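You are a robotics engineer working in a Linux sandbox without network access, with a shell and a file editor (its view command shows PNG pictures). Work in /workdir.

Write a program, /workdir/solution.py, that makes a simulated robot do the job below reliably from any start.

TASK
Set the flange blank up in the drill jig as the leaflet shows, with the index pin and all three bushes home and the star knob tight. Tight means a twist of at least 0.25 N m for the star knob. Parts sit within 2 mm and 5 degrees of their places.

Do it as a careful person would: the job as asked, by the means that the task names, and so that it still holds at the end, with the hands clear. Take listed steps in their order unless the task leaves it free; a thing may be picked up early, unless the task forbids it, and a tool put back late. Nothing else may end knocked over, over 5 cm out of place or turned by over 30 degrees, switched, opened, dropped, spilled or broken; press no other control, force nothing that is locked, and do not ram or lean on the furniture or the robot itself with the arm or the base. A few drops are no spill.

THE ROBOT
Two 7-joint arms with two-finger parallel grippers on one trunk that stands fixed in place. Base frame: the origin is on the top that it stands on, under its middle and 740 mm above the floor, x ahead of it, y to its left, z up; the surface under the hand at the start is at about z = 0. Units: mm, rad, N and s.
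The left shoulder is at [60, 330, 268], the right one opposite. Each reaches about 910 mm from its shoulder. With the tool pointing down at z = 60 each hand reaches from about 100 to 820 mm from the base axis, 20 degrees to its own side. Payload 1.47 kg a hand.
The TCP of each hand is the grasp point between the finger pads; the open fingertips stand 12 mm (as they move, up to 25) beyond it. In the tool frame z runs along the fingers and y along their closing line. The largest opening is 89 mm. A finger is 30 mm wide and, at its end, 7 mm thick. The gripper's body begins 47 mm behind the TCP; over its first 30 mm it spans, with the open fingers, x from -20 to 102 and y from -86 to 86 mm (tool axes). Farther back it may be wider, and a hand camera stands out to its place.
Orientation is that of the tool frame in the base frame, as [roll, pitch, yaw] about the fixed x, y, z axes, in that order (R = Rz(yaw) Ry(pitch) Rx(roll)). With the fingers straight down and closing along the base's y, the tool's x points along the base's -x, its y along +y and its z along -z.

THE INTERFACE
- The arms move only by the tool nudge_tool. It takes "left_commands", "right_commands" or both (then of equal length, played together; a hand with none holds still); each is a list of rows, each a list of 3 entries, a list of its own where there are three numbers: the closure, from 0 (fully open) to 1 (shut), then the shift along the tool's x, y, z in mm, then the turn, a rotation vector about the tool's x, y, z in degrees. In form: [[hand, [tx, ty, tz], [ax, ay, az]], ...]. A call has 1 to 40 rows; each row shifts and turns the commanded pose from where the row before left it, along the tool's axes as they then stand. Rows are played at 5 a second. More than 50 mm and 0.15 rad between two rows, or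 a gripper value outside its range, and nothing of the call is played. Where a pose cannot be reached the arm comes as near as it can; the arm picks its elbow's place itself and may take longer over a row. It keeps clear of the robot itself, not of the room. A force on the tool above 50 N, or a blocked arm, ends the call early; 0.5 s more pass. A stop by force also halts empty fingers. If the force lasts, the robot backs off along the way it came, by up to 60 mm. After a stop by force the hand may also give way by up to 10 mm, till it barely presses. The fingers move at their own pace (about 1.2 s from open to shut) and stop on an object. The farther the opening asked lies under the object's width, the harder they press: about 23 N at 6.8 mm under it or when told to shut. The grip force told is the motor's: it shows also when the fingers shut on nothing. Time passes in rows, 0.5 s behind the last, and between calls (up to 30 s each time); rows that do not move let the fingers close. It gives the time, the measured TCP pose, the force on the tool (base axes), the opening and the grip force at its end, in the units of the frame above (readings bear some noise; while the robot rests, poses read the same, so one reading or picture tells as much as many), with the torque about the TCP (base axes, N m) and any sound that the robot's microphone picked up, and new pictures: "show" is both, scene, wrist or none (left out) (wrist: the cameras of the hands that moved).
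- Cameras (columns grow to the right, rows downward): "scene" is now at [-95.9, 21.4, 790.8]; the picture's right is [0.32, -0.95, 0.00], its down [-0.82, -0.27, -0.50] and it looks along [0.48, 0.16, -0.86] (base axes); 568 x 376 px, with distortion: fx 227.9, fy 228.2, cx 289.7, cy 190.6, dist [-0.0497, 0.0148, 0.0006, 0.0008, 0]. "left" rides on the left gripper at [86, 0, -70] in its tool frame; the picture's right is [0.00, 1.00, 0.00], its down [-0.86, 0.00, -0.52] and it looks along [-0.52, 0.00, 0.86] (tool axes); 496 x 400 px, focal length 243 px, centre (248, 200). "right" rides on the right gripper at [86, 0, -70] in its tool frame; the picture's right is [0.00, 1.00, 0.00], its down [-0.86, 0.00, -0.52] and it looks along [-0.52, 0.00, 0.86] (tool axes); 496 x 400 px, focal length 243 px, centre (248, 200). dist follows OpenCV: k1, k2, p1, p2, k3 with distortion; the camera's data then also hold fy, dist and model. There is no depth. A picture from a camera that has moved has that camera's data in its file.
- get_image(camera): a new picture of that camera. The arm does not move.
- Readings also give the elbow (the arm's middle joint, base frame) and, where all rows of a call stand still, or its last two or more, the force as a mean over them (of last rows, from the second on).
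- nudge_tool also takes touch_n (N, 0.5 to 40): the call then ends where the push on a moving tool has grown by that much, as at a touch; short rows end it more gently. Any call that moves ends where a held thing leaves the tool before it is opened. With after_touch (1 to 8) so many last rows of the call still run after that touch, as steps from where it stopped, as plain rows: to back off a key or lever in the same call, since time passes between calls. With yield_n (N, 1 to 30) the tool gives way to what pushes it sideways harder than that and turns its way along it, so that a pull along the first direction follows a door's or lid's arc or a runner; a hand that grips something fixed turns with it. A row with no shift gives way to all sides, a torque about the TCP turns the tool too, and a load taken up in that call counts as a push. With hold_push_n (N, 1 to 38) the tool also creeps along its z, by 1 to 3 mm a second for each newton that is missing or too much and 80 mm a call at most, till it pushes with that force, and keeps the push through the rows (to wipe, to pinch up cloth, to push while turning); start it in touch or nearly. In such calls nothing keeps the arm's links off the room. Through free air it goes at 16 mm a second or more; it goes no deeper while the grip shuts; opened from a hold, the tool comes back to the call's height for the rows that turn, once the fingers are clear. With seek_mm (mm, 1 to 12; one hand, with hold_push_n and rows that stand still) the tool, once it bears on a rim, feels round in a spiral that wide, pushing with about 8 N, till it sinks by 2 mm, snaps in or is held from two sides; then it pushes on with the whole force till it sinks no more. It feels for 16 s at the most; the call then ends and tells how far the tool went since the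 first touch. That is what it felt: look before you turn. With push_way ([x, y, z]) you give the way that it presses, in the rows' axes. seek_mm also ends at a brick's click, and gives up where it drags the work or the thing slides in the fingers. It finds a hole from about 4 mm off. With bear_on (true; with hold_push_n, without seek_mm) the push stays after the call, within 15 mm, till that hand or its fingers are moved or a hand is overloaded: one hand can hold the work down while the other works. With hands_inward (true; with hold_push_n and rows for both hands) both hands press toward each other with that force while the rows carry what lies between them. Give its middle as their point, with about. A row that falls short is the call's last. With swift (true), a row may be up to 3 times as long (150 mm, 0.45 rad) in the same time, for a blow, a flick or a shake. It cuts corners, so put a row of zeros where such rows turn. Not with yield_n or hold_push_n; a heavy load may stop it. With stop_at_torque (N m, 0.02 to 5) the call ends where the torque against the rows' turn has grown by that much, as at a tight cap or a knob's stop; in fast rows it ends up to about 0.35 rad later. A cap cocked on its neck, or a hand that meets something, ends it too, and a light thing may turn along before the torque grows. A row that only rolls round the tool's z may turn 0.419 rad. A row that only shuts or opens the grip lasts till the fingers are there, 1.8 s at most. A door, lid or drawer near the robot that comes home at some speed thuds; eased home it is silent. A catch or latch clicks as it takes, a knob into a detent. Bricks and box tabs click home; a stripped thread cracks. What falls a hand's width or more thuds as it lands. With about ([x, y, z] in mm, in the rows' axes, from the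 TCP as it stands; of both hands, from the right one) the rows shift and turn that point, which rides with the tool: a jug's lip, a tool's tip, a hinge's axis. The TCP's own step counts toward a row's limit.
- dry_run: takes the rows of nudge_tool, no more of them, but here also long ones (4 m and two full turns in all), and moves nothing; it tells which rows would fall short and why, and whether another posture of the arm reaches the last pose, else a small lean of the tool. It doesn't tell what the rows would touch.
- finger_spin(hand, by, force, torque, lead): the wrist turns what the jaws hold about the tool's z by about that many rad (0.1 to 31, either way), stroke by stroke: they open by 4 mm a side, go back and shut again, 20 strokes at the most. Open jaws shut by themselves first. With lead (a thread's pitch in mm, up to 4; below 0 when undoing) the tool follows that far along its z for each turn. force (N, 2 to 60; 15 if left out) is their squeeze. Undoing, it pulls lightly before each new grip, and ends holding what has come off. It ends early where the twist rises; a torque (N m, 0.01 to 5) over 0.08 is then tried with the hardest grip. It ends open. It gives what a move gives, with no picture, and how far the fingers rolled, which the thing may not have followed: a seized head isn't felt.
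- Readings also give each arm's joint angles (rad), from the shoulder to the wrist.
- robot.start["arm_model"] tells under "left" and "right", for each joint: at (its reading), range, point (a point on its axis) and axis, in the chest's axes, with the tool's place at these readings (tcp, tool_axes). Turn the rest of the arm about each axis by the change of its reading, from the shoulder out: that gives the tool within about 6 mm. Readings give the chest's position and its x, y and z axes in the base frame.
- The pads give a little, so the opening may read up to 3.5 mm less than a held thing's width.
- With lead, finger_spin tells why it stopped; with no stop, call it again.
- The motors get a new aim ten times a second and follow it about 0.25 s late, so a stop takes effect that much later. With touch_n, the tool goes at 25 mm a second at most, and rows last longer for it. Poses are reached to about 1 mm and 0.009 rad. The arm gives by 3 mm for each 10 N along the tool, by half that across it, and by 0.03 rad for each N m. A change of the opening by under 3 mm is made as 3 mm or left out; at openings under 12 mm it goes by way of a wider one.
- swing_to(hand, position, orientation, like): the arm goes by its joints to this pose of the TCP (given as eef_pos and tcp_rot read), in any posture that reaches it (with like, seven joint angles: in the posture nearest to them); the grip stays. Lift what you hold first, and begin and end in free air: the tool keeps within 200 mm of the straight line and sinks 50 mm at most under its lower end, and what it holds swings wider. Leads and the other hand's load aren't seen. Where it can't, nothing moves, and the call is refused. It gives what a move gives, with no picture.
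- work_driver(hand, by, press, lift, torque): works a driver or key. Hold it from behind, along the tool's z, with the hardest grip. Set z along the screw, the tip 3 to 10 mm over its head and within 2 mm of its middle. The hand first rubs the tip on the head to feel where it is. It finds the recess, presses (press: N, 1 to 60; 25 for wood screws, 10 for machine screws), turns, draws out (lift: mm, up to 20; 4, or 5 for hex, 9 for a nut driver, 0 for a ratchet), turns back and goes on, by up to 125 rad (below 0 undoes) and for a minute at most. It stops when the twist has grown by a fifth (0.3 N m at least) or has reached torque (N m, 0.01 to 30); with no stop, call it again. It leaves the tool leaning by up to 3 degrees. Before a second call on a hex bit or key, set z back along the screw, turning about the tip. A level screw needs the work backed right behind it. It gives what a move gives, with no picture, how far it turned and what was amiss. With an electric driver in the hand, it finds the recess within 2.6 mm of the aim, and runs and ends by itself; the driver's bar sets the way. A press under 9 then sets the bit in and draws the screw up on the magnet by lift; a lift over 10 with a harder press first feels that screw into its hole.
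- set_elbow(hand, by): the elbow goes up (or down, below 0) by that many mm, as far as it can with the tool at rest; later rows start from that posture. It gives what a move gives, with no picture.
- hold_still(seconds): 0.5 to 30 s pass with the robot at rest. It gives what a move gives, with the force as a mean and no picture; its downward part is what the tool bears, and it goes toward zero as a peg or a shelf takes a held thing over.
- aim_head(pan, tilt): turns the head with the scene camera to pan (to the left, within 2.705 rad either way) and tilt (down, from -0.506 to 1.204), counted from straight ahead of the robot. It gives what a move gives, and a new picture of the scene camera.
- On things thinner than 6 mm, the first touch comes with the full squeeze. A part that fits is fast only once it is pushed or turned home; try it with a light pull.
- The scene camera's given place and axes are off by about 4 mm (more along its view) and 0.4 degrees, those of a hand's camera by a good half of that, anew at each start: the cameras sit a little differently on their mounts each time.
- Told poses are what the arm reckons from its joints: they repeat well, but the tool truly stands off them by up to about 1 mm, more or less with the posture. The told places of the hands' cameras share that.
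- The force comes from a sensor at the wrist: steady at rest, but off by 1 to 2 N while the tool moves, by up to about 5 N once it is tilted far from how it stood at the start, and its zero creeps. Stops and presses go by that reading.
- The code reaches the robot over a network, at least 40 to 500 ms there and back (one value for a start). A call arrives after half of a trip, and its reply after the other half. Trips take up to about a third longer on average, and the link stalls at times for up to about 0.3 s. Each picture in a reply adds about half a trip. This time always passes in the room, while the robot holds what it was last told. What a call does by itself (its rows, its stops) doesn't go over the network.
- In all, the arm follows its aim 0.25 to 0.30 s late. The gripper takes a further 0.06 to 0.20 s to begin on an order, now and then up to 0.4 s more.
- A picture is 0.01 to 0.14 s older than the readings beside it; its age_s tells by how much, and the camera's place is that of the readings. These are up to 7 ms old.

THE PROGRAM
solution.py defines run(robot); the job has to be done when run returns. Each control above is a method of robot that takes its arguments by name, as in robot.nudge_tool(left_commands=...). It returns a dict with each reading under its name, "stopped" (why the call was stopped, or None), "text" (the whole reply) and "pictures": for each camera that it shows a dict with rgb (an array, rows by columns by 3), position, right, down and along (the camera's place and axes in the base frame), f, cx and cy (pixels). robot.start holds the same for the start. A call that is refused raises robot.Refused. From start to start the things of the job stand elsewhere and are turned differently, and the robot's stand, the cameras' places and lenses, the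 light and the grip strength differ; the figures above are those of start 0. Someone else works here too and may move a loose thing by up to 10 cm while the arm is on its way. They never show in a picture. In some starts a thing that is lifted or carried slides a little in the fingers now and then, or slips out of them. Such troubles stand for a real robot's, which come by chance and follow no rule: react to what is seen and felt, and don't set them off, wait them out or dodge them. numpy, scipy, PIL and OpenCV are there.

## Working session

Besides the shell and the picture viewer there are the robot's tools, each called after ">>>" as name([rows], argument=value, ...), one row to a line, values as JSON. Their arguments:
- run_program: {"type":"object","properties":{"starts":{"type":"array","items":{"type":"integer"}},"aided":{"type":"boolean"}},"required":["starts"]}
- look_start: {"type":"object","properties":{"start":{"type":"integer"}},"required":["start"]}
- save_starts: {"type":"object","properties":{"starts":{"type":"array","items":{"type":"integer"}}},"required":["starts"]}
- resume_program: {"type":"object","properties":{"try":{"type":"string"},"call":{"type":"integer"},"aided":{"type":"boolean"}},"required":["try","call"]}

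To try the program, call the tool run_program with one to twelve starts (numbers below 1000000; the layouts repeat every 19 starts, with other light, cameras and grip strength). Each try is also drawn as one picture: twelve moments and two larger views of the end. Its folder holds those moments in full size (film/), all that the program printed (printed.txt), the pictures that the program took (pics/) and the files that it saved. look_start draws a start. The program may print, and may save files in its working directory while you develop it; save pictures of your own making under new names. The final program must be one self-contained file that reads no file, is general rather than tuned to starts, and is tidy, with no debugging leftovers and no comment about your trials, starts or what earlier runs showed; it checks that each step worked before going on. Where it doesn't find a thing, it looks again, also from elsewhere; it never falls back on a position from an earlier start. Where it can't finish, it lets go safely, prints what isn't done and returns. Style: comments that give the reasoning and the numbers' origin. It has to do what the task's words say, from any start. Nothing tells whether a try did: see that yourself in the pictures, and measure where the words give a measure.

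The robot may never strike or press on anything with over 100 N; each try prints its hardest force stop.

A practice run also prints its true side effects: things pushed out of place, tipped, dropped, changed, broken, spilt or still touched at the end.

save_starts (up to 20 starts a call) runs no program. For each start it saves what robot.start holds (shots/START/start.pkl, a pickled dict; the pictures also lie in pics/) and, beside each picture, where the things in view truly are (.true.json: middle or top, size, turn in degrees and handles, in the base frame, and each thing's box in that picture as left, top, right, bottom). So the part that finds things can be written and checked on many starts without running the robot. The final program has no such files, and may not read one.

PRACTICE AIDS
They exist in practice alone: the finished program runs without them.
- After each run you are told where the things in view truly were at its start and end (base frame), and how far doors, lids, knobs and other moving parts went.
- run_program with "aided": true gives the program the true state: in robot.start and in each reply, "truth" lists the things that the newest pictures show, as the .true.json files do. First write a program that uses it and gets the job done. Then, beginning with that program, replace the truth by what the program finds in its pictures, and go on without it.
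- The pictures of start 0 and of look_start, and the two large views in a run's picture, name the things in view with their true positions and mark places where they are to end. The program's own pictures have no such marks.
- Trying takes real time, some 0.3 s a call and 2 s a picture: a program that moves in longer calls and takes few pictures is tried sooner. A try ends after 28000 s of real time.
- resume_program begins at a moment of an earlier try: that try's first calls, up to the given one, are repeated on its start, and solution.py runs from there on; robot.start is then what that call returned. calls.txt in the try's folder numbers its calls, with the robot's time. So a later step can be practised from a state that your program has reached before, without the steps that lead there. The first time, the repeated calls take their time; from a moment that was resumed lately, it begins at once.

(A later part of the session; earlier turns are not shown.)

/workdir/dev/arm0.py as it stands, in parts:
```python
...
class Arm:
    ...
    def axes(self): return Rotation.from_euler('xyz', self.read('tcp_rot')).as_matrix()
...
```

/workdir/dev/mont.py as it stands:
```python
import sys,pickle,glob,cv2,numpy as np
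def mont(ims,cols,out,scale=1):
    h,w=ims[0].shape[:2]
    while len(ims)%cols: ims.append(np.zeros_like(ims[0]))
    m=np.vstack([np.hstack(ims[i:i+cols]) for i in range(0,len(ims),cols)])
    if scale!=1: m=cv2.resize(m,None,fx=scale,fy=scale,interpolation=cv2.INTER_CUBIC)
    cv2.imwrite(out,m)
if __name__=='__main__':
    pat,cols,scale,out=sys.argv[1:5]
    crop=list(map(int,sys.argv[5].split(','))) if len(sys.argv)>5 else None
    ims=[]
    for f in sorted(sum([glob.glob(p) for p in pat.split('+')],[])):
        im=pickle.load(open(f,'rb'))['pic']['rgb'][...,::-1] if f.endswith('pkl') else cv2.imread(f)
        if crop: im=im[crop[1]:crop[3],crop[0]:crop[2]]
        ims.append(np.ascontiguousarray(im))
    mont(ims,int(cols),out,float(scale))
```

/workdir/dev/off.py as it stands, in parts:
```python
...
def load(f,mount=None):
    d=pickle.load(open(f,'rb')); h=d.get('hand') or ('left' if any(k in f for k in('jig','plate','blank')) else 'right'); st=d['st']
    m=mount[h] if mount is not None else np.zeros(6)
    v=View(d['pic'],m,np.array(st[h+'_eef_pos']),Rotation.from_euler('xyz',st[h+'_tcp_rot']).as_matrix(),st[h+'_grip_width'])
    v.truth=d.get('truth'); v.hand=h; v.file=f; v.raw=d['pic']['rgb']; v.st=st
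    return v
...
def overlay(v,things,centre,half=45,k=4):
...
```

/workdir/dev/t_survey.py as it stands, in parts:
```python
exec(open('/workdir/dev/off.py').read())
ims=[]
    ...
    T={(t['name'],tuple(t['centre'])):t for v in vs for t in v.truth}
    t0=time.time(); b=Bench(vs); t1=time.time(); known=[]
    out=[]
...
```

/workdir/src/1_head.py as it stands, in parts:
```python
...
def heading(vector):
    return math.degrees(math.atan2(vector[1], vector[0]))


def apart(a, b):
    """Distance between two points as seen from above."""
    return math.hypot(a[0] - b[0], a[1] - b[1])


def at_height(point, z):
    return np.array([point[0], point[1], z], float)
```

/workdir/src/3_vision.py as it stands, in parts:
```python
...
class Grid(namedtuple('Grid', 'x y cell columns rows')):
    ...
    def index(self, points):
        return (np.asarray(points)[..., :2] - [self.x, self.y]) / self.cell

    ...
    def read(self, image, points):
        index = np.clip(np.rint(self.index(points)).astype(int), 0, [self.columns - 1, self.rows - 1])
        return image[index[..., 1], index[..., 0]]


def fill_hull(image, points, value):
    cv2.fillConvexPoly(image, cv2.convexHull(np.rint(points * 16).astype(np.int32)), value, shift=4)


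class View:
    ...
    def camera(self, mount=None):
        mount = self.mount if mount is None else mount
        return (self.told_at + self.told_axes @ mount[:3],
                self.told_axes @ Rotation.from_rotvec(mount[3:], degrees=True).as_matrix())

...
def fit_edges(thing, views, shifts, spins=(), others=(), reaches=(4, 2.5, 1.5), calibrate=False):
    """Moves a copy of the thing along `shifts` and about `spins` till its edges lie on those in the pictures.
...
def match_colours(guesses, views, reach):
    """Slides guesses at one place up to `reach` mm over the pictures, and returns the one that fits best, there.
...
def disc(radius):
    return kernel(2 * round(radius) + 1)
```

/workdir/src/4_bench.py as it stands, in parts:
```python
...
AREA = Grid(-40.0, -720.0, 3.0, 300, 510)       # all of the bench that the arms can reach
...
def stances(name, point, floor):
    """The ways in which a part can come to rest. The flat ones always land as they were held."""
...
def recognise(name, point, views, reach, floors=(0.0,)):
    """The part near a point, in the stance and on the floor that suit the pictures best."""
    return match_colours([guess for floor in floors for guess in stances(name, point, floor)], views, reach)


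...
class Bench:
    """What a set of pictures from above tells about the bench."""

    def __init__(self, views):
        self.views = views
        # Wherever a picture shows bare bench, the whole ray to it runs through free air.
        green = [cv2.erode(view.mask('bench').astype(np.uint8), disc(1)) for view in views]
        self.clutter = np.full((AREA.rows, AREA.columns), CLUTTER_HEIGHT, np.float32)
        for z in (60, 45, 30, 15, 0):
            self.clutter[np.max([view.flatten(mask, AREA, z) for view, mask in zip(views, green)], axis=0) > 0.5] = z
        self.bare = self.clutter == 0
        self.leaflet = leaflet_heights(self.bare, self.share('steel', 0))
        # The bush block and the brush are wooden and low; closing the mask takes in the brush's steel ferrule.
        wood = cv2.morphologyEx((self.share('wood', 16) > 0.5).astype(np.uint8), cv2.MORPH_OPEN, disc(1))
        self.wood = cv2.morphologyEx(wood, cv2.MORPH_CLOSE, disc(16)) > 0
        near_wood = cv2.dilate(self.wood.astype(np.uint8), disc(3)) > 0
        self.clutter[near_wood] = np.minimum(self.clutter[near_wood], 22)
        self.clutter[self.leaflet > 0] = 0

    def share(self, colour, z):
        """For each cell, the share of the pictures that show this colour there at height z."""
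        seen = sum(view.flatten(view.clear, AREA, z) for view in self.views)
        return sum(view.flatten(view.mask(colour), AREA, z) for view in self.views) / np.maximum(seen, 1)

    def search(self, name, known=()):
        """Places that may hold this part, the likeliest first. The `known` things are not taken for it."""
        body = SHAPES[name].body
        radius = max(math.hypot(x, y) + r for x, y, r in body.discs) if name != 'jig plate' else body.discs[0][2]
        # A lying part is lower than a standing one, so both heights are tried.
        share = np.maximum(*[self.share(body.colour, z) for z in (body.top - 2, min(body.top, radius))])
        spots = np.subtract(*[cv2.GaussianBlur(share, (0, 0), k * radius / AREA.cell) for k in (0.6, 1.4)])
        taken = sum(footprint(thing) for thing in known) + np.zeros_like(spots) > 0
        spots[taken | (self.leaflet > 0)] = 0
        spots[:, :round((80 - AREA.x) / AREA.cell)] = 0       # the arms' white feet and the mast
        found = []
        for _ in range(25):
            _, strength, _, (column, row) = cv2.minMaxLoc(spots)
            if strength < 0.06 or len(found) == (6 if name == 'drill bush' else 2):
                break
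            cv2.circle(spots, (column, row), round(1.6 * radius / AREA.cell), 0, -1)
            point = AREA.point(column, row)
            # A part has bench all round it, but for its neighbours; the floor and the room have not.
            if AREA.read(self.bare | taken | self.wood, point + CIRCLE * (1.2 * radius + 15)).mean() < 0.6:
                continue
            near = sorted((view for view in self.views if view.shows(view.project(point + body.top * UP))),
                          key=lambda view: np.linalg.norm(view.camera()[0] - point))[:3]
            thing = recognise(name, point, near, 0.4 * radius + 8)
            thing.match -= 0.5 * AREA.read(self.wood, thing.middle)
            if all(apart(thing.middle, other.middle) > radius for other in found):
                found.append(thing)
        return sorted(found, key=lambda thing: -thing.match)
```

View /workdir/pics/a.png

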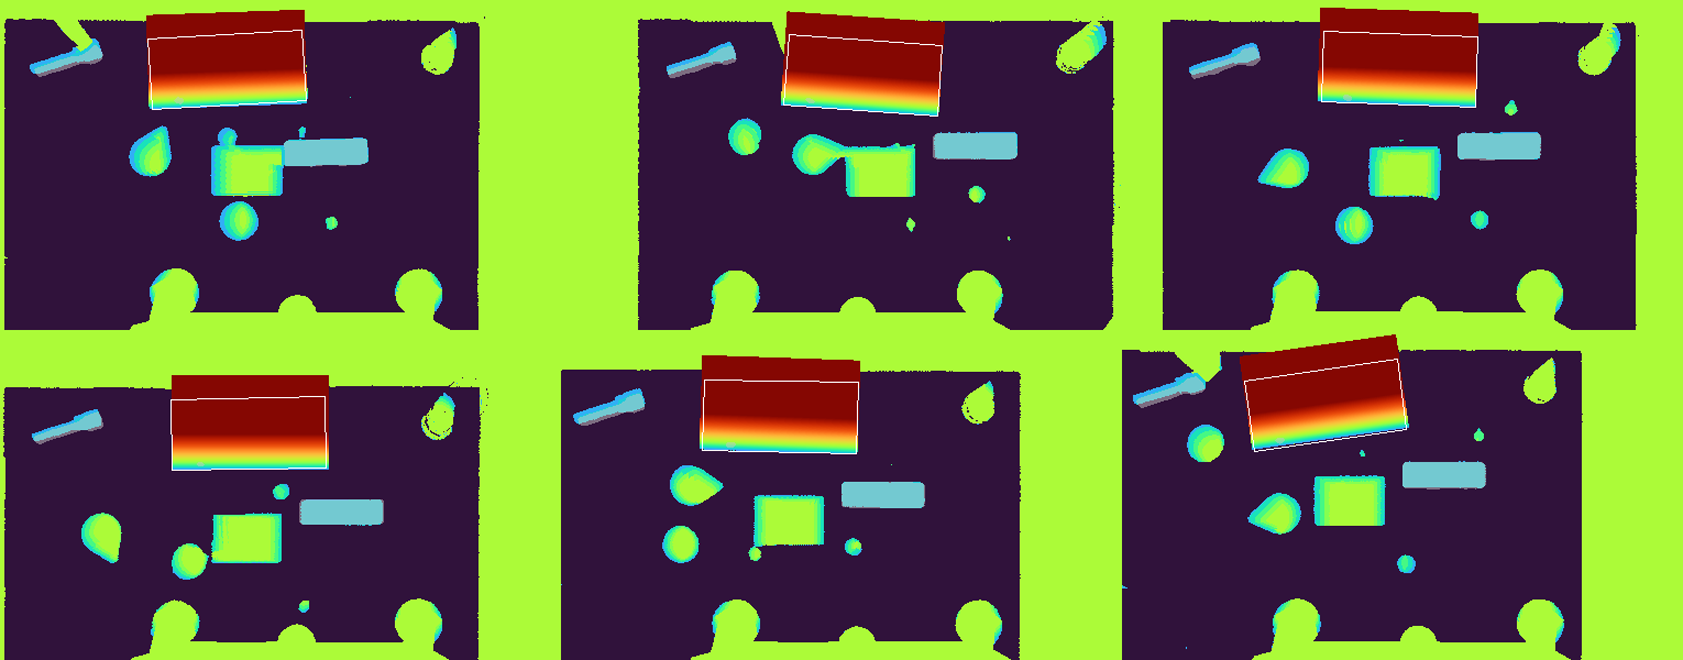

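```bash
cd /workdir && python3 - <<'E'
s=open('src/4_bench.py').read()
s=s.replace('''    def __init__(self, views):
        self.views = views
''','''    def __init__(self, views, feet):
        self.views = views
''')
s=s.replace('''        self.clutter[self.leaflet > 0] = 0
''','''        self.clutter[self.leaflet > 0] = 0
        # No part is looked for on the leaflet, which has pictures of them all, or on the arms' round white feet.
        self.barred = cv2.dilate((self.leaflet > 0).astype(np.uint8), disc(2))
        for foot in feet:
            fill_hull(self.barred, AREA.index(at_height(foot, 0) + CIRCLE * 70), 1)
''')
s=s.replace('''        spots[taken | (self.leaflet > 0)] = 0
        spots[:, :round((80 - AREA.x) / AREA.cell)] = 0       # the arms' white feet and the mast
''','''        spots[taken | (self.barred > 0)] = 0
''')
s=s.replace(".mean() < 0.6:",".mean() < 0.65:")
s=s.replace("            if all(apart(thing.middle, other.middle) > radius for other in found):","            if not AREA.read(self.barred, thing.middle) and all(apart(thing.middle, t.middle) > radius for t in found):")
open('src/4_bench.py','w').write(s)
s=open('dev/t_survey.py').read().replace("Bench(vs)","Bench(vs,[(60,330),(60,-330)])"); open('dev/t_survey.py','w').write(s)
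E
python3 dev/t_survey.py 011_start{0,21,22,23,30,36}
cat > dev/t_close.py <<'E'
exec(open('/workdir/dev/off.py').read())
ims=[]; N={n.split()[-1]:n for n in SHAPES}
for f in sorted(glob.glob('runs/011_*/shot*.pkl')+glob.glob('runs/010_*/shot*.pkl')):
    k=f.split('_')[-1][:-4]; k='bush' if k=='odd' else k
    if k not in N: continue
    v=load(f); eye,ax=v.camera(); aim=eye-ax[:,2]*eye[2]/ax[2,2] if '010_' in f else v.tool_at
    c=[t for t in v.truth if t['name']==N[k]]
    if not c: continue
    t=min(c,key=lambda t:apart(t['centre'],aim))
    if apart(t['centre'],aim)>40: continue
    t0=time.time(); g=recognise(N[k],np.array(t['centre'])+[5,-4,0],[v],25); dt=time.time()-t0
    alt={tl:match_colours([x for x in stances(N[k],g.middle,0) if abs(x.tilt-tl)<1],[v],8).match for tl in(0,90,180) if k in('bush','pin','knob')}
    e=g; 
    if g.tilt<1: e=fit_edges(g,[v],np.eye(3)[:2],[UP] if k in('plate','knob') else [])
    cen=e.middle+(16.5*e.axes[:,0] if k=='plate' else 0)
    print(f[9:-4].replace('start','').replace('/shot',''),'true tilt',t['tilt'],'got %.0f m%.2f'%(g.tilt,g.match),' '.join('%.2f'%a for a in alt.values()),'edge %.2f'%e.match,'err',(cen-t['centre']).round(1),'moved %.1f'%apart(e.at,g.at),'yaw %.0f/%d'%(heading(e.axes[:,2]) if 1<g.tilt<179 else e.yaw,t['yaw']) if k in('plate','knob') or g.tilt>1 else '','%.1fs'%dt)
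    ims.append(overlay(v,[(e,'edges' if g.tilt<1 else 'o')],e.middle,*( (96,1) if k in('plate','blank') else (48,2) if k in('knob','washer','pin') else (24,4))))
mont(ims,10,'pics/a.png')
E
python3 dev/t_close.py
```

```text
== 011_start0 3.3s jig 0.61 (392,150,y-90); blank 0.91 e4|-0.03 (710,-381,y0); plate 0.88 e5; pin 0.49 e4|-0.32 (800,-200,y0); bush 0.76 e3|0.51 e4 t90/90|0.29 e3|-0.03 (692,586,y110); washer 0.53 e3; knob 0.61 e4
== 011_start21 3.1s jig 0.67 (389,-51,y-90); blank 0.98 e2|0.05 (710,-596,y0); plate 0.91 e1; pin 0.59 e2|-0.18 (209,-426,y180); bush 0.77 e2|0.77 e1|0.69 e2|0.17 (689,386,y110); washer 0.68 e1; knob 0.74 e1
== 011_start22 3.4s jig 0.56 (389,49,y-90); blank 0.88 e1|-0.01 (709,-486,y0); plate 0.88 e6; pin 0.77 e1|-0.27 (785,-310,y0); bush 0.75 e1|0.43 e2|0.38 e1|0.18 (686,488,y110); washer 0.59 e1; knob 0.73 e2|-0.27 (647,-481,y130)
== 011_start23 3.3s jig 0.61 (289,148,y-90); blank 0.92 e0|-0.13 (605,-390,y0); plate 0.90 e2; pin 0.59 e3; bush 0.75 e3|0.36 e3|0.34 e4|0.06 (589,587,y110); washer 0.62 e5|-0.84 (677,-121,y0); knob 0.59 e2
== 011_start30 3.1s jig 0.62 (338,201,y-90); blank 0.93 e3|-0.17 (652,-340,y0); plate 0.91 e4; pin 0.30 e5|-0.93 (260,-51,y180); bush 0.78 e3|0.76 e2|0.53 e1|0.23 (641,635,y110); washer 0.28 e2|-0.98 (680,-17,y0); knob 0.70 e2
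== 011_start36 3.4s jig 0.65 (392,199,y-90); blank 0.98 e6|-0.13 (705,-330,y0); plate 0.90 e5|-0.03 (379,439,y-140); pin 0.63 e1|-0.84 (365,17,y180); bush 0.77 e3|0.75 e1|0.30 e1 t90/180|0.22 (691,638,y110); washer 0.62 e3|-0.74 (749,29,y0); knob 0.73 e2
0_001_odd true tilt 90 got 90 m0.26 0.26 0.26 0.24 edge 0.26 err [ 0.8 -1.2  0. ] moved 0.0 yaw 0/91 0.1s
0_002_odd true tilt 90 got 90 m0.31 0.19 0.33 0.26 edge 0.31 err [ 0.1 -1.2  0. ] moved 0.0 yaw 0/91 0.1s
0_003_odd true tilt 90 got 90 m0.30 0.29 0.33 0.24 edge 0.30 err [ 0.1 -2.6  0. ] moved 0.0 yaw 0/91 0.1s
0_004_odd true tilt 90 got 90 m0.33 0.31 0.36 0.25 edge 0.33 err [ 0.8 -0.5  0. ] moved 0.0 yaw 0/91 0.1s
0_005_odd true tilt 90 got 90 m0.17 0.28 0.18 0.07 edge 0.17 err [ 0.8 -1.9  0. ] moved 0.0 yaw 0/91 0.1s
0_006_odd true tilt 90 got 90 m0.31 0.35 0.33 0.28 edge 0.31 err [ 0.8 -1.9  0. ] moved 0.0 yaw 0/91 0.1s
0_009_pin true tilt 90 got 90 m0.34 -0.09 0.37 -0.31 edge 0.34 err [-0.5 -0.8  0. ] moved 0.0 yaw 0/91 0.2s
0_010_pin true tilt 90 got 90 m0.52 0.18 0.52 -0.32 edge 0.52 err [-0.5 -0.8  0. ] moved 0.0 yaw 0/91 0.2s
0_011_pin true tilt 90 got 90 m0.37 -0.12 0.40 -0.31 edge 0.37 err [-1.3 -1.6  0. ] moved 0.0 yaw 0/91 0.2s
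0_012_pin true tilt 90 got 90 m0.40 -0.06 0.40 -0.32 edge 0.40 err [-0.5 -0.   0. ] moved 0.0 yaw 0/91 0.2s
0_013_pin true tilt 90 got 90 m0.33 -0.63 0.33 -0.02 edge 0.33 err [-2.9 -0.8  0. ] moved 0.0 yaw 0/91 0.2s
0_014_pin true tilt 90 got 90 m0.42 0.07 0.43 -0.29 edge 0.42 err [-0.5 -1.6  0. ] moved 0.0 yaw 0/91 0.2s
0_017_knob true tilt 90 got 180 m0.71 0.46 0.67 0.72 edge 0.71 err [ 4.1  0.3 -6. ] moved 0.0 yaw -160/66 0.2s
0_018_knob true tilt 90 got 90 m0.77 0.25 0.75 0.43 edge 0.77 err [ 0.7 -0.6 -0.2] moved 0.0 yaw 160/66 0.2s
0_019_knob true tilt 90 got 180 m0.69 0.44 0.73 0.70 edge 0.69 err [-0.2 -5.7 -6. ] moved 0.0 yaw -150/66 0.2s
0_020_knob true tilt 90 got 90 m0.62 0.28 0.67 0.51 edge 0.62 err [ 0.7 -0.6 -0.2] moved 0.0 yaw 160/66 0.2s
0_021_knob true tilt 90 got 90 m0.73 0.27 0.70 0.49 edge 0.73 err [-1.   0.3 -0.2] moved 0.0 yaw 160/66 0.2s
0_022_knob true tilt 90 got 180 m0.65 0.47 0.65 0.66 edge 0.65 err [ 3.3 -0.6 -6. ] moved 0.0 yaw -160/66 0.2s
17_001_odd true tilt 180 got 180 m0.41 -0.05 -0.10 0.44 edge 0.41 err [-0.6  0.2 -0.5] moved 0.0 yaw 180/-91 0.1s
17_002_odd true tilt 180 got 180 m0.31 0.11 -0.05 0.35 edge 0.31 err [-0.6  0.2 -0.5] moved 0.0 yaw 180/-91 0.1s
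17_003_odd true tilt 180 got 180 m0.51 0.11 0.05 0.55 edge 0.51 err [-0.6 -0.5 -0.5] moved 0.0 yaw 180/-91 0.1s
17_004_odd true tilt 180 got 180 m0.47 0.03 -0.03 0.49 edge 0.47 err [-0.6  0.2 -0.5] moved 0.0 yaw 180/-91 0.1s
17_005_odd true tilt 180 got 180 m0.48 -0.17 -0.09 0.50 edge 0.48 err [-0.6  0.2 -0.5] moved 0.0 yaw 180/-91 0.1s
17_006_odd true tilt 180 got 180 m0.58 0.26 0.16 0.60 edge 0.58 err [ 0.8  0.2 -0.5] moved 0.0 yaw 180/-91 0.1s
0_00256_knob true tilt 0 got 180 m0.87 0.63 0.75 0.87 edge 0.87 err [ 7.6 -1.4  0. ] moved 0.0 yaw 180/124 0.2s
0_00273_bush true tilt 0 got 0 m0.73 0.73 0.25 0.32 edge 0.79 err [ 1.4 -1.2 -0.5] moved 0.6  0.1s
0_00291_blank true tilt 0 got 0 m0.94  edge 0.87 err [ 1.4 -2.5  0. ] moved 0.3  0.0s
0_00316_pin true tilt 0 got 0 m0.56 0.59 0.07 -0.04 edge 1.00 err [ 0.2 -1.4  0. ] moved 0.6  0.2s
0_00331_bush true tilt 90 got 90 m0.38 0.32 0.39 0.33 edge 0.38 err [ 1.5 -1.2  0. ] moved 0.0 yaw 0/91 0.1s
0_00355_bush true tilt 0 got 0 m0.70 0.71 0.28 0.32 edge 0.83 err [ 1.1 -1.2 -0.5] moved 0.3  0.1s
0_00420_plate true tilt 0 got 0 m0.86  edge 0.98 err [ 2.7  1.8 -0. ] moved 1.1 yaw -25/-25 0.1s
0_00441_washer true tilt 0 got 0 m0.62  edge 1.00 err [ 3.6  1.7 -0.5] moved 0.3  0.0s
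21_00220_knob true tilt 0 got 180 m0.94 0.74 0.76 0.94 edge 0.94 err [ 6.7 -2.3  0. ] moved 0.0 yaw -140/-83 0.2s
21_00241_washer true tilt 0 got 0 m0.80  edge 0.98 err [-0.1 -1.6 -0.5] moved 0.4  0.0s
21_00262_bush true tilt 0 got 0 m0.80 0.80 0.36 0.41 edge 0.81 err [ 0.4 -1.9 -0.5] moved 0.3  0.1s
21_00278_bush true tilt 0 got 0 m0.79 0.79 0.36 0.39 edge 0.79 err [ 0.9 -1.2 -0.5] moved 0.1  0.1s
21_00299_plate true tilt 0 got 0 m0.90  edge 0.62 err [ 0.5 -0.8  0. ] moved 1.7 yaw -79/-79 0.1s
21_00338_bush true tilt 0 got 0 m0.76 0.75 0.30 0.37 edge 0.81 err [ 0.4 -1.8 -0.5] moved 0.6  0.1s
21_00404_blank true tilt 0 got 0 m0.97  edge 0.91 err [-0.4  0.5  0. ] moved 0.8  0.0s
21_00446_pin true tilt 0 got 0 m0.61 0.65 0.08 0.22 edge 1.00 err [-0.8  0.2  0. ] moved 0.4  0.2s
22_00213_washer true tilt 0 got 0 m0.68  edge 1.00 err [-0.8  0.6 -0.5] moved 0.5  0.0s
22_00228_bush true tilt 0 got 0 m0.76 0.77 0.38 0.40 edge 0.87 err [-0.5  0.3 -0.5] moved 0.1  0.1s
22_00242_bush true tilt 0 got 0 m0.76 0.75 0.33 0.37 edge 0.85 err [-0.5  0.6 -0.5] moved 0.8  0.1s
22_00259_pin true tilt 0 got 0 m0.63 0.66 0.10 -0.00 edge 1.00 err [-0.4 -0.2  0. ] moved 0.3  0.1s
22_00275_bush true tilt 0 got 0 m0.74 0.75 0.32 0.37 edge 0.85 err [-0.7  0.4 -0.5] moved 0.7  0.1s
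22_00324_knob true tilt 0 got 180 m0.87 0.63 0.74 0.88 edge 0.87 err [5.  0.3 0. ] moved 0.0 yaw -160/21 0.1s
22_00379_plate true tilt 0 got 0 m0.85  edge 0.87 err [0.4 4.7 0. ] moved 1.8 yaw 111/111 0.1s
23_00277_bush true tilt 0 got 0 m0.79 0.80 0.38 0.42 edge 0.85 err [ 2.9 -1.9 -0.5] moved 0.1  0.1s
23_00302_washer true tilt 0 got 0 m0.78  edge 0.95 err [ 3.3 -1.4 -0.5] moved 0.7  0.0s
23_00322_bush true tilt 0 got 0 m0.80 0.79 0.34 0.40 edge 0.85 err [ 3.1 -1.6 -0.5] moved 0.4  0.1s
23_00348_blank true tilt 0 got 0 m0.98  edge 0.45 err [ 4.2 -1.4  0. ] moved 1.3  0.0s
23_00373_bush true tilt 0 got 0 m0.80 0.80 0.41 0.43 edge 0.89 err [ 3.1 -1.  -0.5] moved 0.6  0.1s
23_00394_knob true tilt 0 got 0 m0.77 0.76 0.68 0.77 edge 0.83 err [ 2.4 -1.  -0. ] moved 3.7 yaw -2/-62 0.1s
23_00422_pin true tilt 0 got 0 m0.62 0.64 0.08 0.06 edge 1.00 err [ 2.1 -0.9  0. ] moved 0.6  0.1s
23_00486_plate true tilt 0 got 0 m0.91  edge 0.60 err [-0.8  1.3  0. ] moved 0.7 yaw -155/-155 0.1s
30_00348_pin true tilt 0 got 0 m0.76 0.79 0.11 0.05 edge 1.00 err [ 3.3 -0.5 -9. ] moved 0.8  0.1s
30_00362_washer true tilt 0 got 0 m0.45  edge 0.82 err [-1.8  0.1 -0.5] moved 1.1  0.0s
30_00381_bush true tilt 0 got 0 m0.73 0.76 0.32 0.36 edge 0.81 err [-1.1 -0.4 -0.5] moved 0.6  0.1s
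30_00401_knob true tilt 0 got 0 m0.80 0.79 0.83 0.87 edge 0.53 err [-2.7  0.1  0. ] moved 3.7 yaw 9/-111 0.1s
30_00427_bush true tilt 0 got 0 m0.74 0.75 0.31 0.38 edge 0.81 err [-1.7  0.4 -0.5] moved 1.1  0.1s
30_00450_bush true tilt 0 got 0 m0.75 0.74 0.30 0.38 edge 0.85 err [-1.5  0.3 -0.5] moved 0.8  0.1s
30_00520_plate true tilt 0 got 0 m0.88  edge 0.93 err [1.5 1.9 0. ] moved 1.2 yaw -90/-90 0.1s
30_00541_blank true tilt 0 got 0 m0.94  edge 1.00 err [1.5 1.9 0. ] moved 0.7  0.0s
36_00229_bush true tilt 0 got 0 m0.77 0.76 0.31 0.36 edge 0.77 err [ 0.6 -0.  -0.5] moved 0.6  0.1s
36_00248_pin true tilt 0 got 0 m0.65 0.70 0.10 -0.03 edge 1.00 err [0.8 0.2 0. ] moved 0.8  0.1s
36_00265_washer true tilt 0 got 0 m0.77  edge 1.00 err [ 0.9 -0.1 -0.5] moved 0.6  0.0s
36_00298_knob true tilt 0 got 180 m0.91 0.69 0.76 0.92 edge 0.91 err [ 7.6 -0.6  0. ] moved 0.0 yaw -150/-92 0.1s
36_00323_bush true tilt 0 got 0 m0.76 0.75 0.29 0.37 edge 0.83 err [ 1.3  0.7 -0.5] moved 0.5  0.1s
36_00378_blank true tilt 0 got 0 m0.96  edge 0.99 err [2.7 3.2 0. ] moved 0.6  0.0s
36_00403_plate true tilt 0 got 0 m0.88  edge 0.84 err [2.6 2.3 0. ] moved 1.9 yaw 100/100 0.1s
36_00429_bush true tilt 180 got 180 m0.57 0.15 0.05 0.59 edge 0.57 err [ 2.2  0.9 -0.5] moved 0.0 yaw 180/-91 0.1s
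```

View /workdir/pics/a.png

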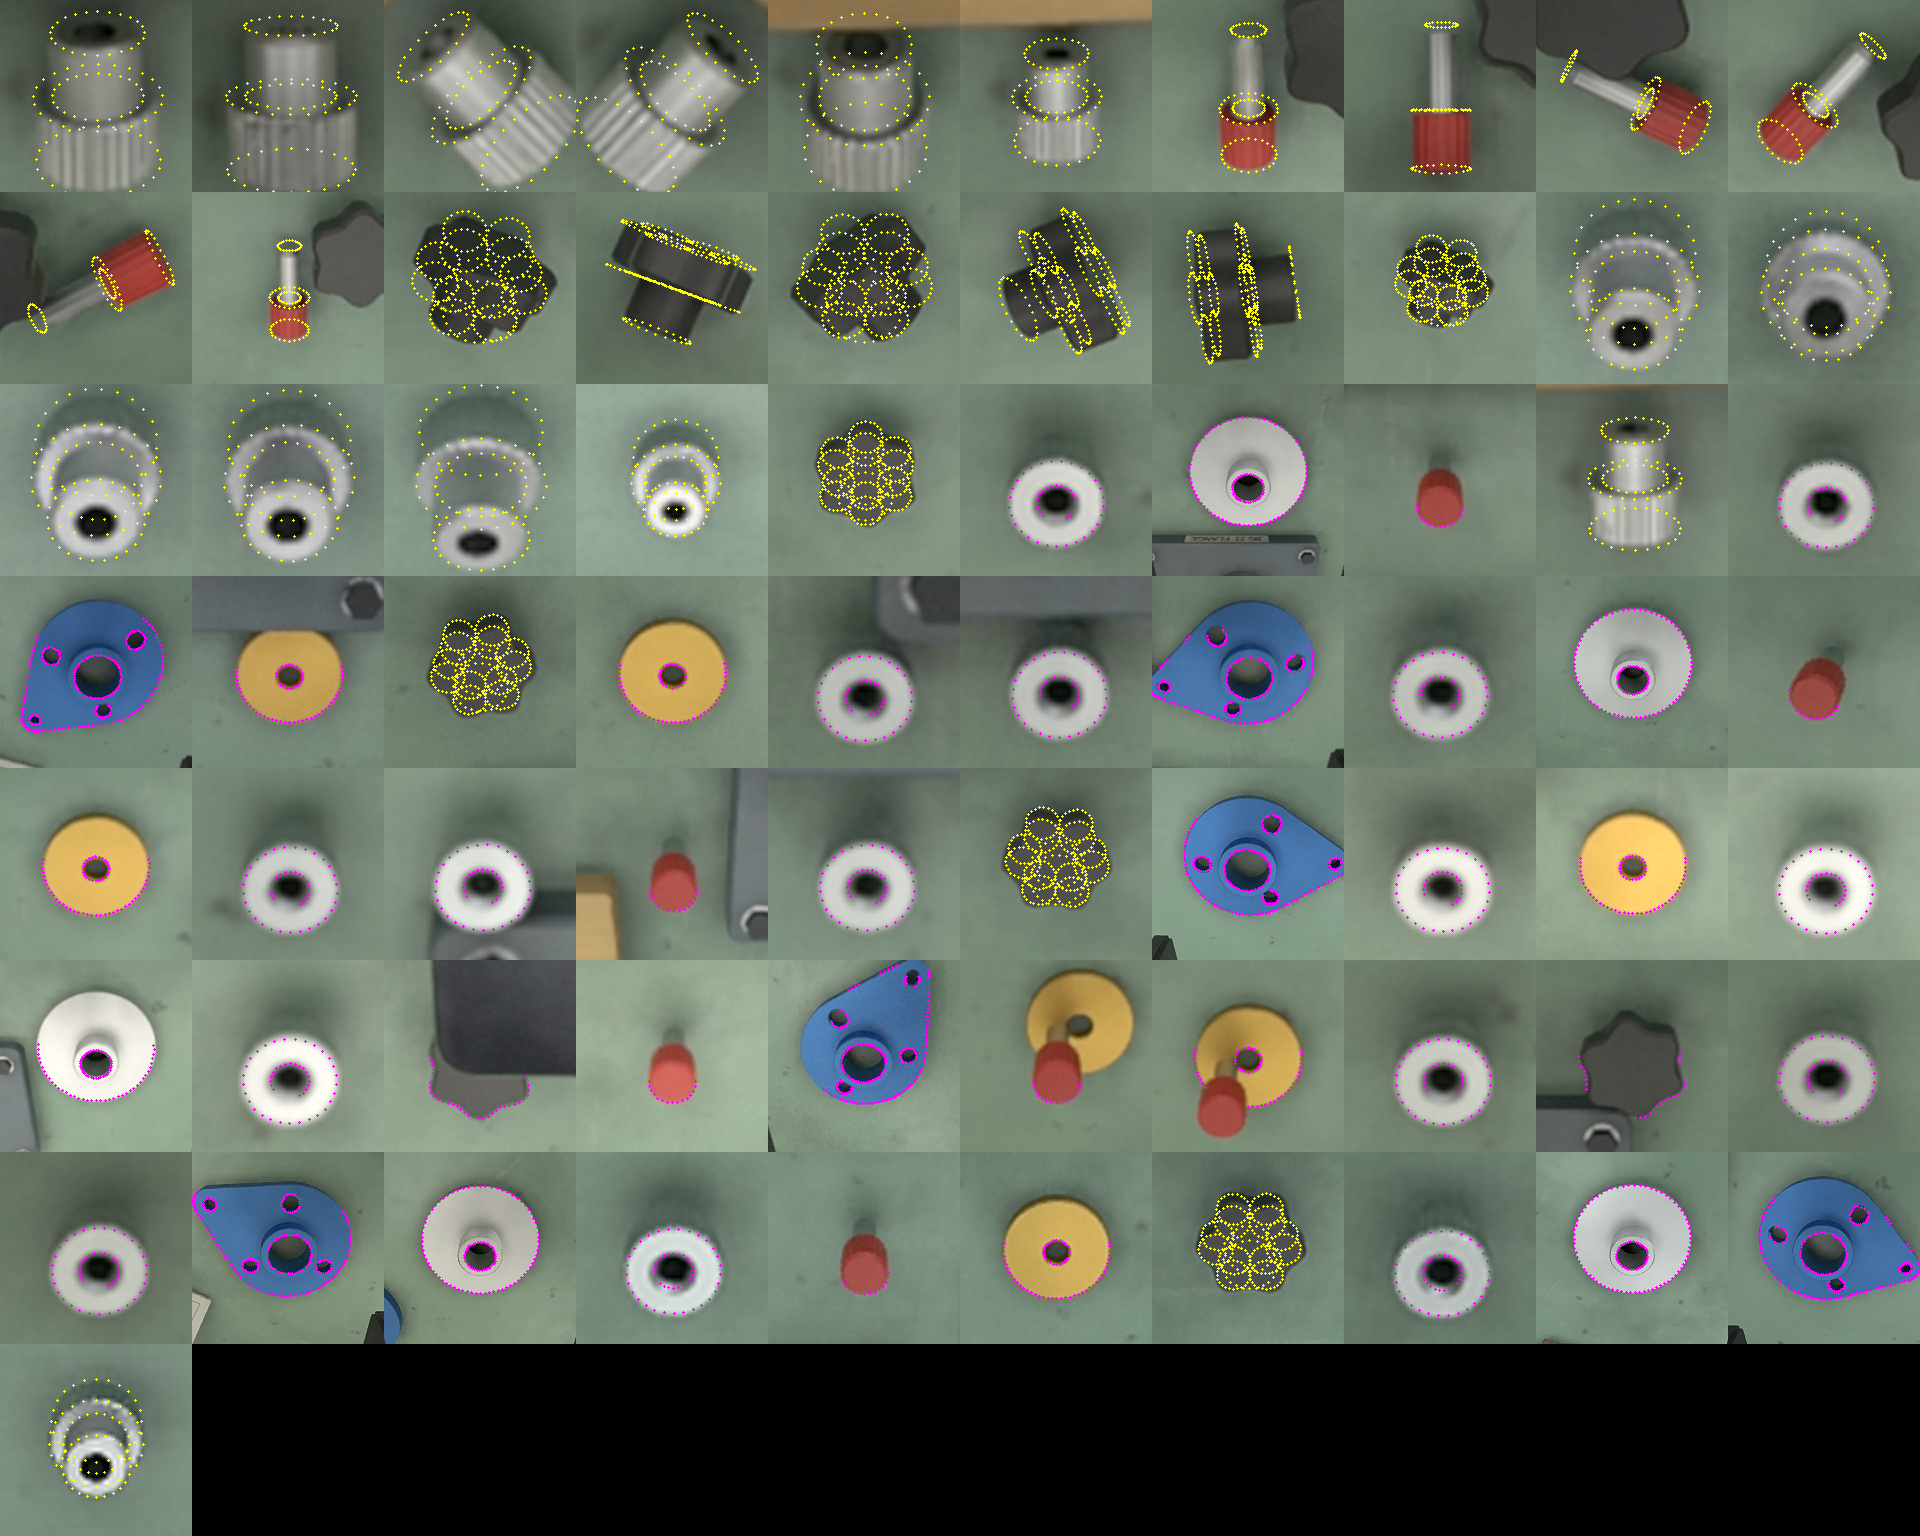

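```bash
cd /workdir && ls -la . src dev runs && wc -l src/*.py dev/*.py && cat dev/build.sh
```

```text
.:
total 40
drwxr-xr-x  8 agent agent 4096 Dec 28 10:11 .
drwxr-xr-x 22 root  root  4096 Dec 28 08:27 ..
drwxr-xr-x  2 agent agent 4096 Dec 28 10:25 dev
drwxr-xr-x  2 agent agent 4096 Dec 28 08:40 pics
drwxr-xr-x 17 agent agent 4096 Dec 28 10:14 runs
drwxr-xr-x 33 agent agent 4096 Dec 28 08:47 shots
-rw-r--r--  1 agent agent 5539 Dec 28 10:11 solution.py
drwxr-xr-x  2 agent agent 4096 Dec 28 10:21 src
drwxr-xr-x  3 agent agent 4096 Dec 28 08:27 start0

dev:
total 2408
drwxr-xr-x 2 agent agent   4096 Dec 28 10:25 .
drwxr-xr-x 8 agent agent   4096 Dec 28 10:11 ..
-rw-r--r-- 1 agent agent    293 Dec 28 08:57 M1.pkl
-rw-r--r-- 1 agent agent    293 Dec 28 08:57 M13.pkl
-rw-r--r-- 1 agent agent   3587 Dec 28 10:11 arm0.py
-rw-r--r-- 1 agent agent   2899 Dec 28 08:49 base0.py
-rwxr-xr-x 1 agent agent    190 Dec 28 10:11 build.sh
-rw-r--r-- 1 agent agent   1333 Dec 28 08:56 g1.py
-rw-r--r-- 1 agent agent    783 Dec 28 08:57 g2.py
-rw-r--r-- 1 agent agent   1933 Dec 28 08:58 g3.py
-rw-r--r-- 1 agent agent   5179 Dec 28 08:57 geo.py
-rw-r--r-- 1 agent agent    803 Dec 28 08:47 lay.py
-rw-r--r-- 1 agent agent    801 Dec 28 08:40 mont.py
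-rw-r--r-- 1 agent agent   1500 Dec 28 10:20 off.py
-rw-r--r-- 1 agent agent 595744 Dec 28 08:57 start13_left.pkl
-rw-r--r-- 1 agent agent 595745 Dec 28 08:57 start13_right.pkl
-rw-r--r-- 1 agent agent 595744 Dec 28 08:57 start1_left.pkl
-rw-r--r-- 1 agent agent 595745 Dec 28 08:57 start1_right.pkl
-rw-r--r-- 1 agent agent   1463 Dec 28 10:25 t_close.py
-rw-r--r-- 1 agent agent   1462 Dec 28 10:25 t_survey.py
-rw-r--r-- 1 agent agent   1203 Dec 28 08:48 tri.py

runs:
total 68
drwxr-xr-x 17 agent agent 4096 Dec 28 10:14 .
drwxr-xr-x  8 agent agent 4096 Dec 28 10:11 ..
drwxr-xr-x  3 agent agent 4096 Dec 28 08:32 002_start1
drwxr-xr-x  4 agent agent 4096 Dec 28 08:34 003_start1
drwxr-xr-x  4 agent agent 4096 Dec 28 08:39 004_start1
drwxr-xr-x  4 agent agent 4096 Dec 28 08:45 005_start1
drwxr-xr-x  4 agent agent 4096 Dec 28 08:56 007_start13
drwxr-xr-x  4 agent agent 4096 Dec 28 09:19 008_start12
drwxr-xr-x  4 agent agent 4096 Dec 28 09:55 009_start12
drwxr-xr-x  4 agent agent 4096 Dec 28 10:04 010_start0
drwxr-xr-x  4 agent agent 4096 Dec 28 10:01 010_start17
drwxr-xr-x  4 agent agent 4096 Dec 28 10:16 011_start0
drwxr-xr-x  4 agent agent 4096 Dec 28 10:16 011_start21
drwxr-xr-x  4 agent agent 4096 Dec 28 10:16 011_start22
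drwxr-xr-x  4 agent agent 4096 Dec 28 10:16 011_start23
drwxr-xr-x  4 agent agent 4096 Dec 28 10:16 011_start30
drwxr-xr-x  4 agent agent 4096 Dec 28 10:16 011_start36

src:
total 44
drwxr-xr-x 2 agent agent  4096 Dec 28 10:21 .
drwxr-xr-x 8 agent agent  4096 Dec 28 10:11 ..
-rw-r--r-- 1 agent agent  1167 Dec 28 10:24 1_head.py
-rw-r--r-- 1 agent agent  9042 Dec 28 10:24 2_shapes.py
-rw-r--r-- 1 agent agent 12021 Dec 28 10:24 3_vision.py
-rw-r--r-- 1 agent agent  7455 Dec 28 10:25 4_bench.py
   44 src/1_head.py
  169 src/2_shapes.py
  223 src/3_vision.py
  124 src/4_bench.py
   59 dev/arm0.py
   62 dev/base0.py
   21 dev/g1.py
   16 dev/g2.py
   26 dev/g3.py
   86 dev/geo.py
   11 dev/lay.py
   16 dev/mont.py
   24 dev/off.py
   18 dev/t_close.py
   23 dev/t_survey.py
   19 dev/tri.py
  941 total
#!/bin/bash
# build.sh [extra files]: concatenates the sources into solution.py
cd /workdir && cat src/[0-9]*.py "$@" > solution.py && python3 -m py_compile solution.py && wc -l solution.py
```

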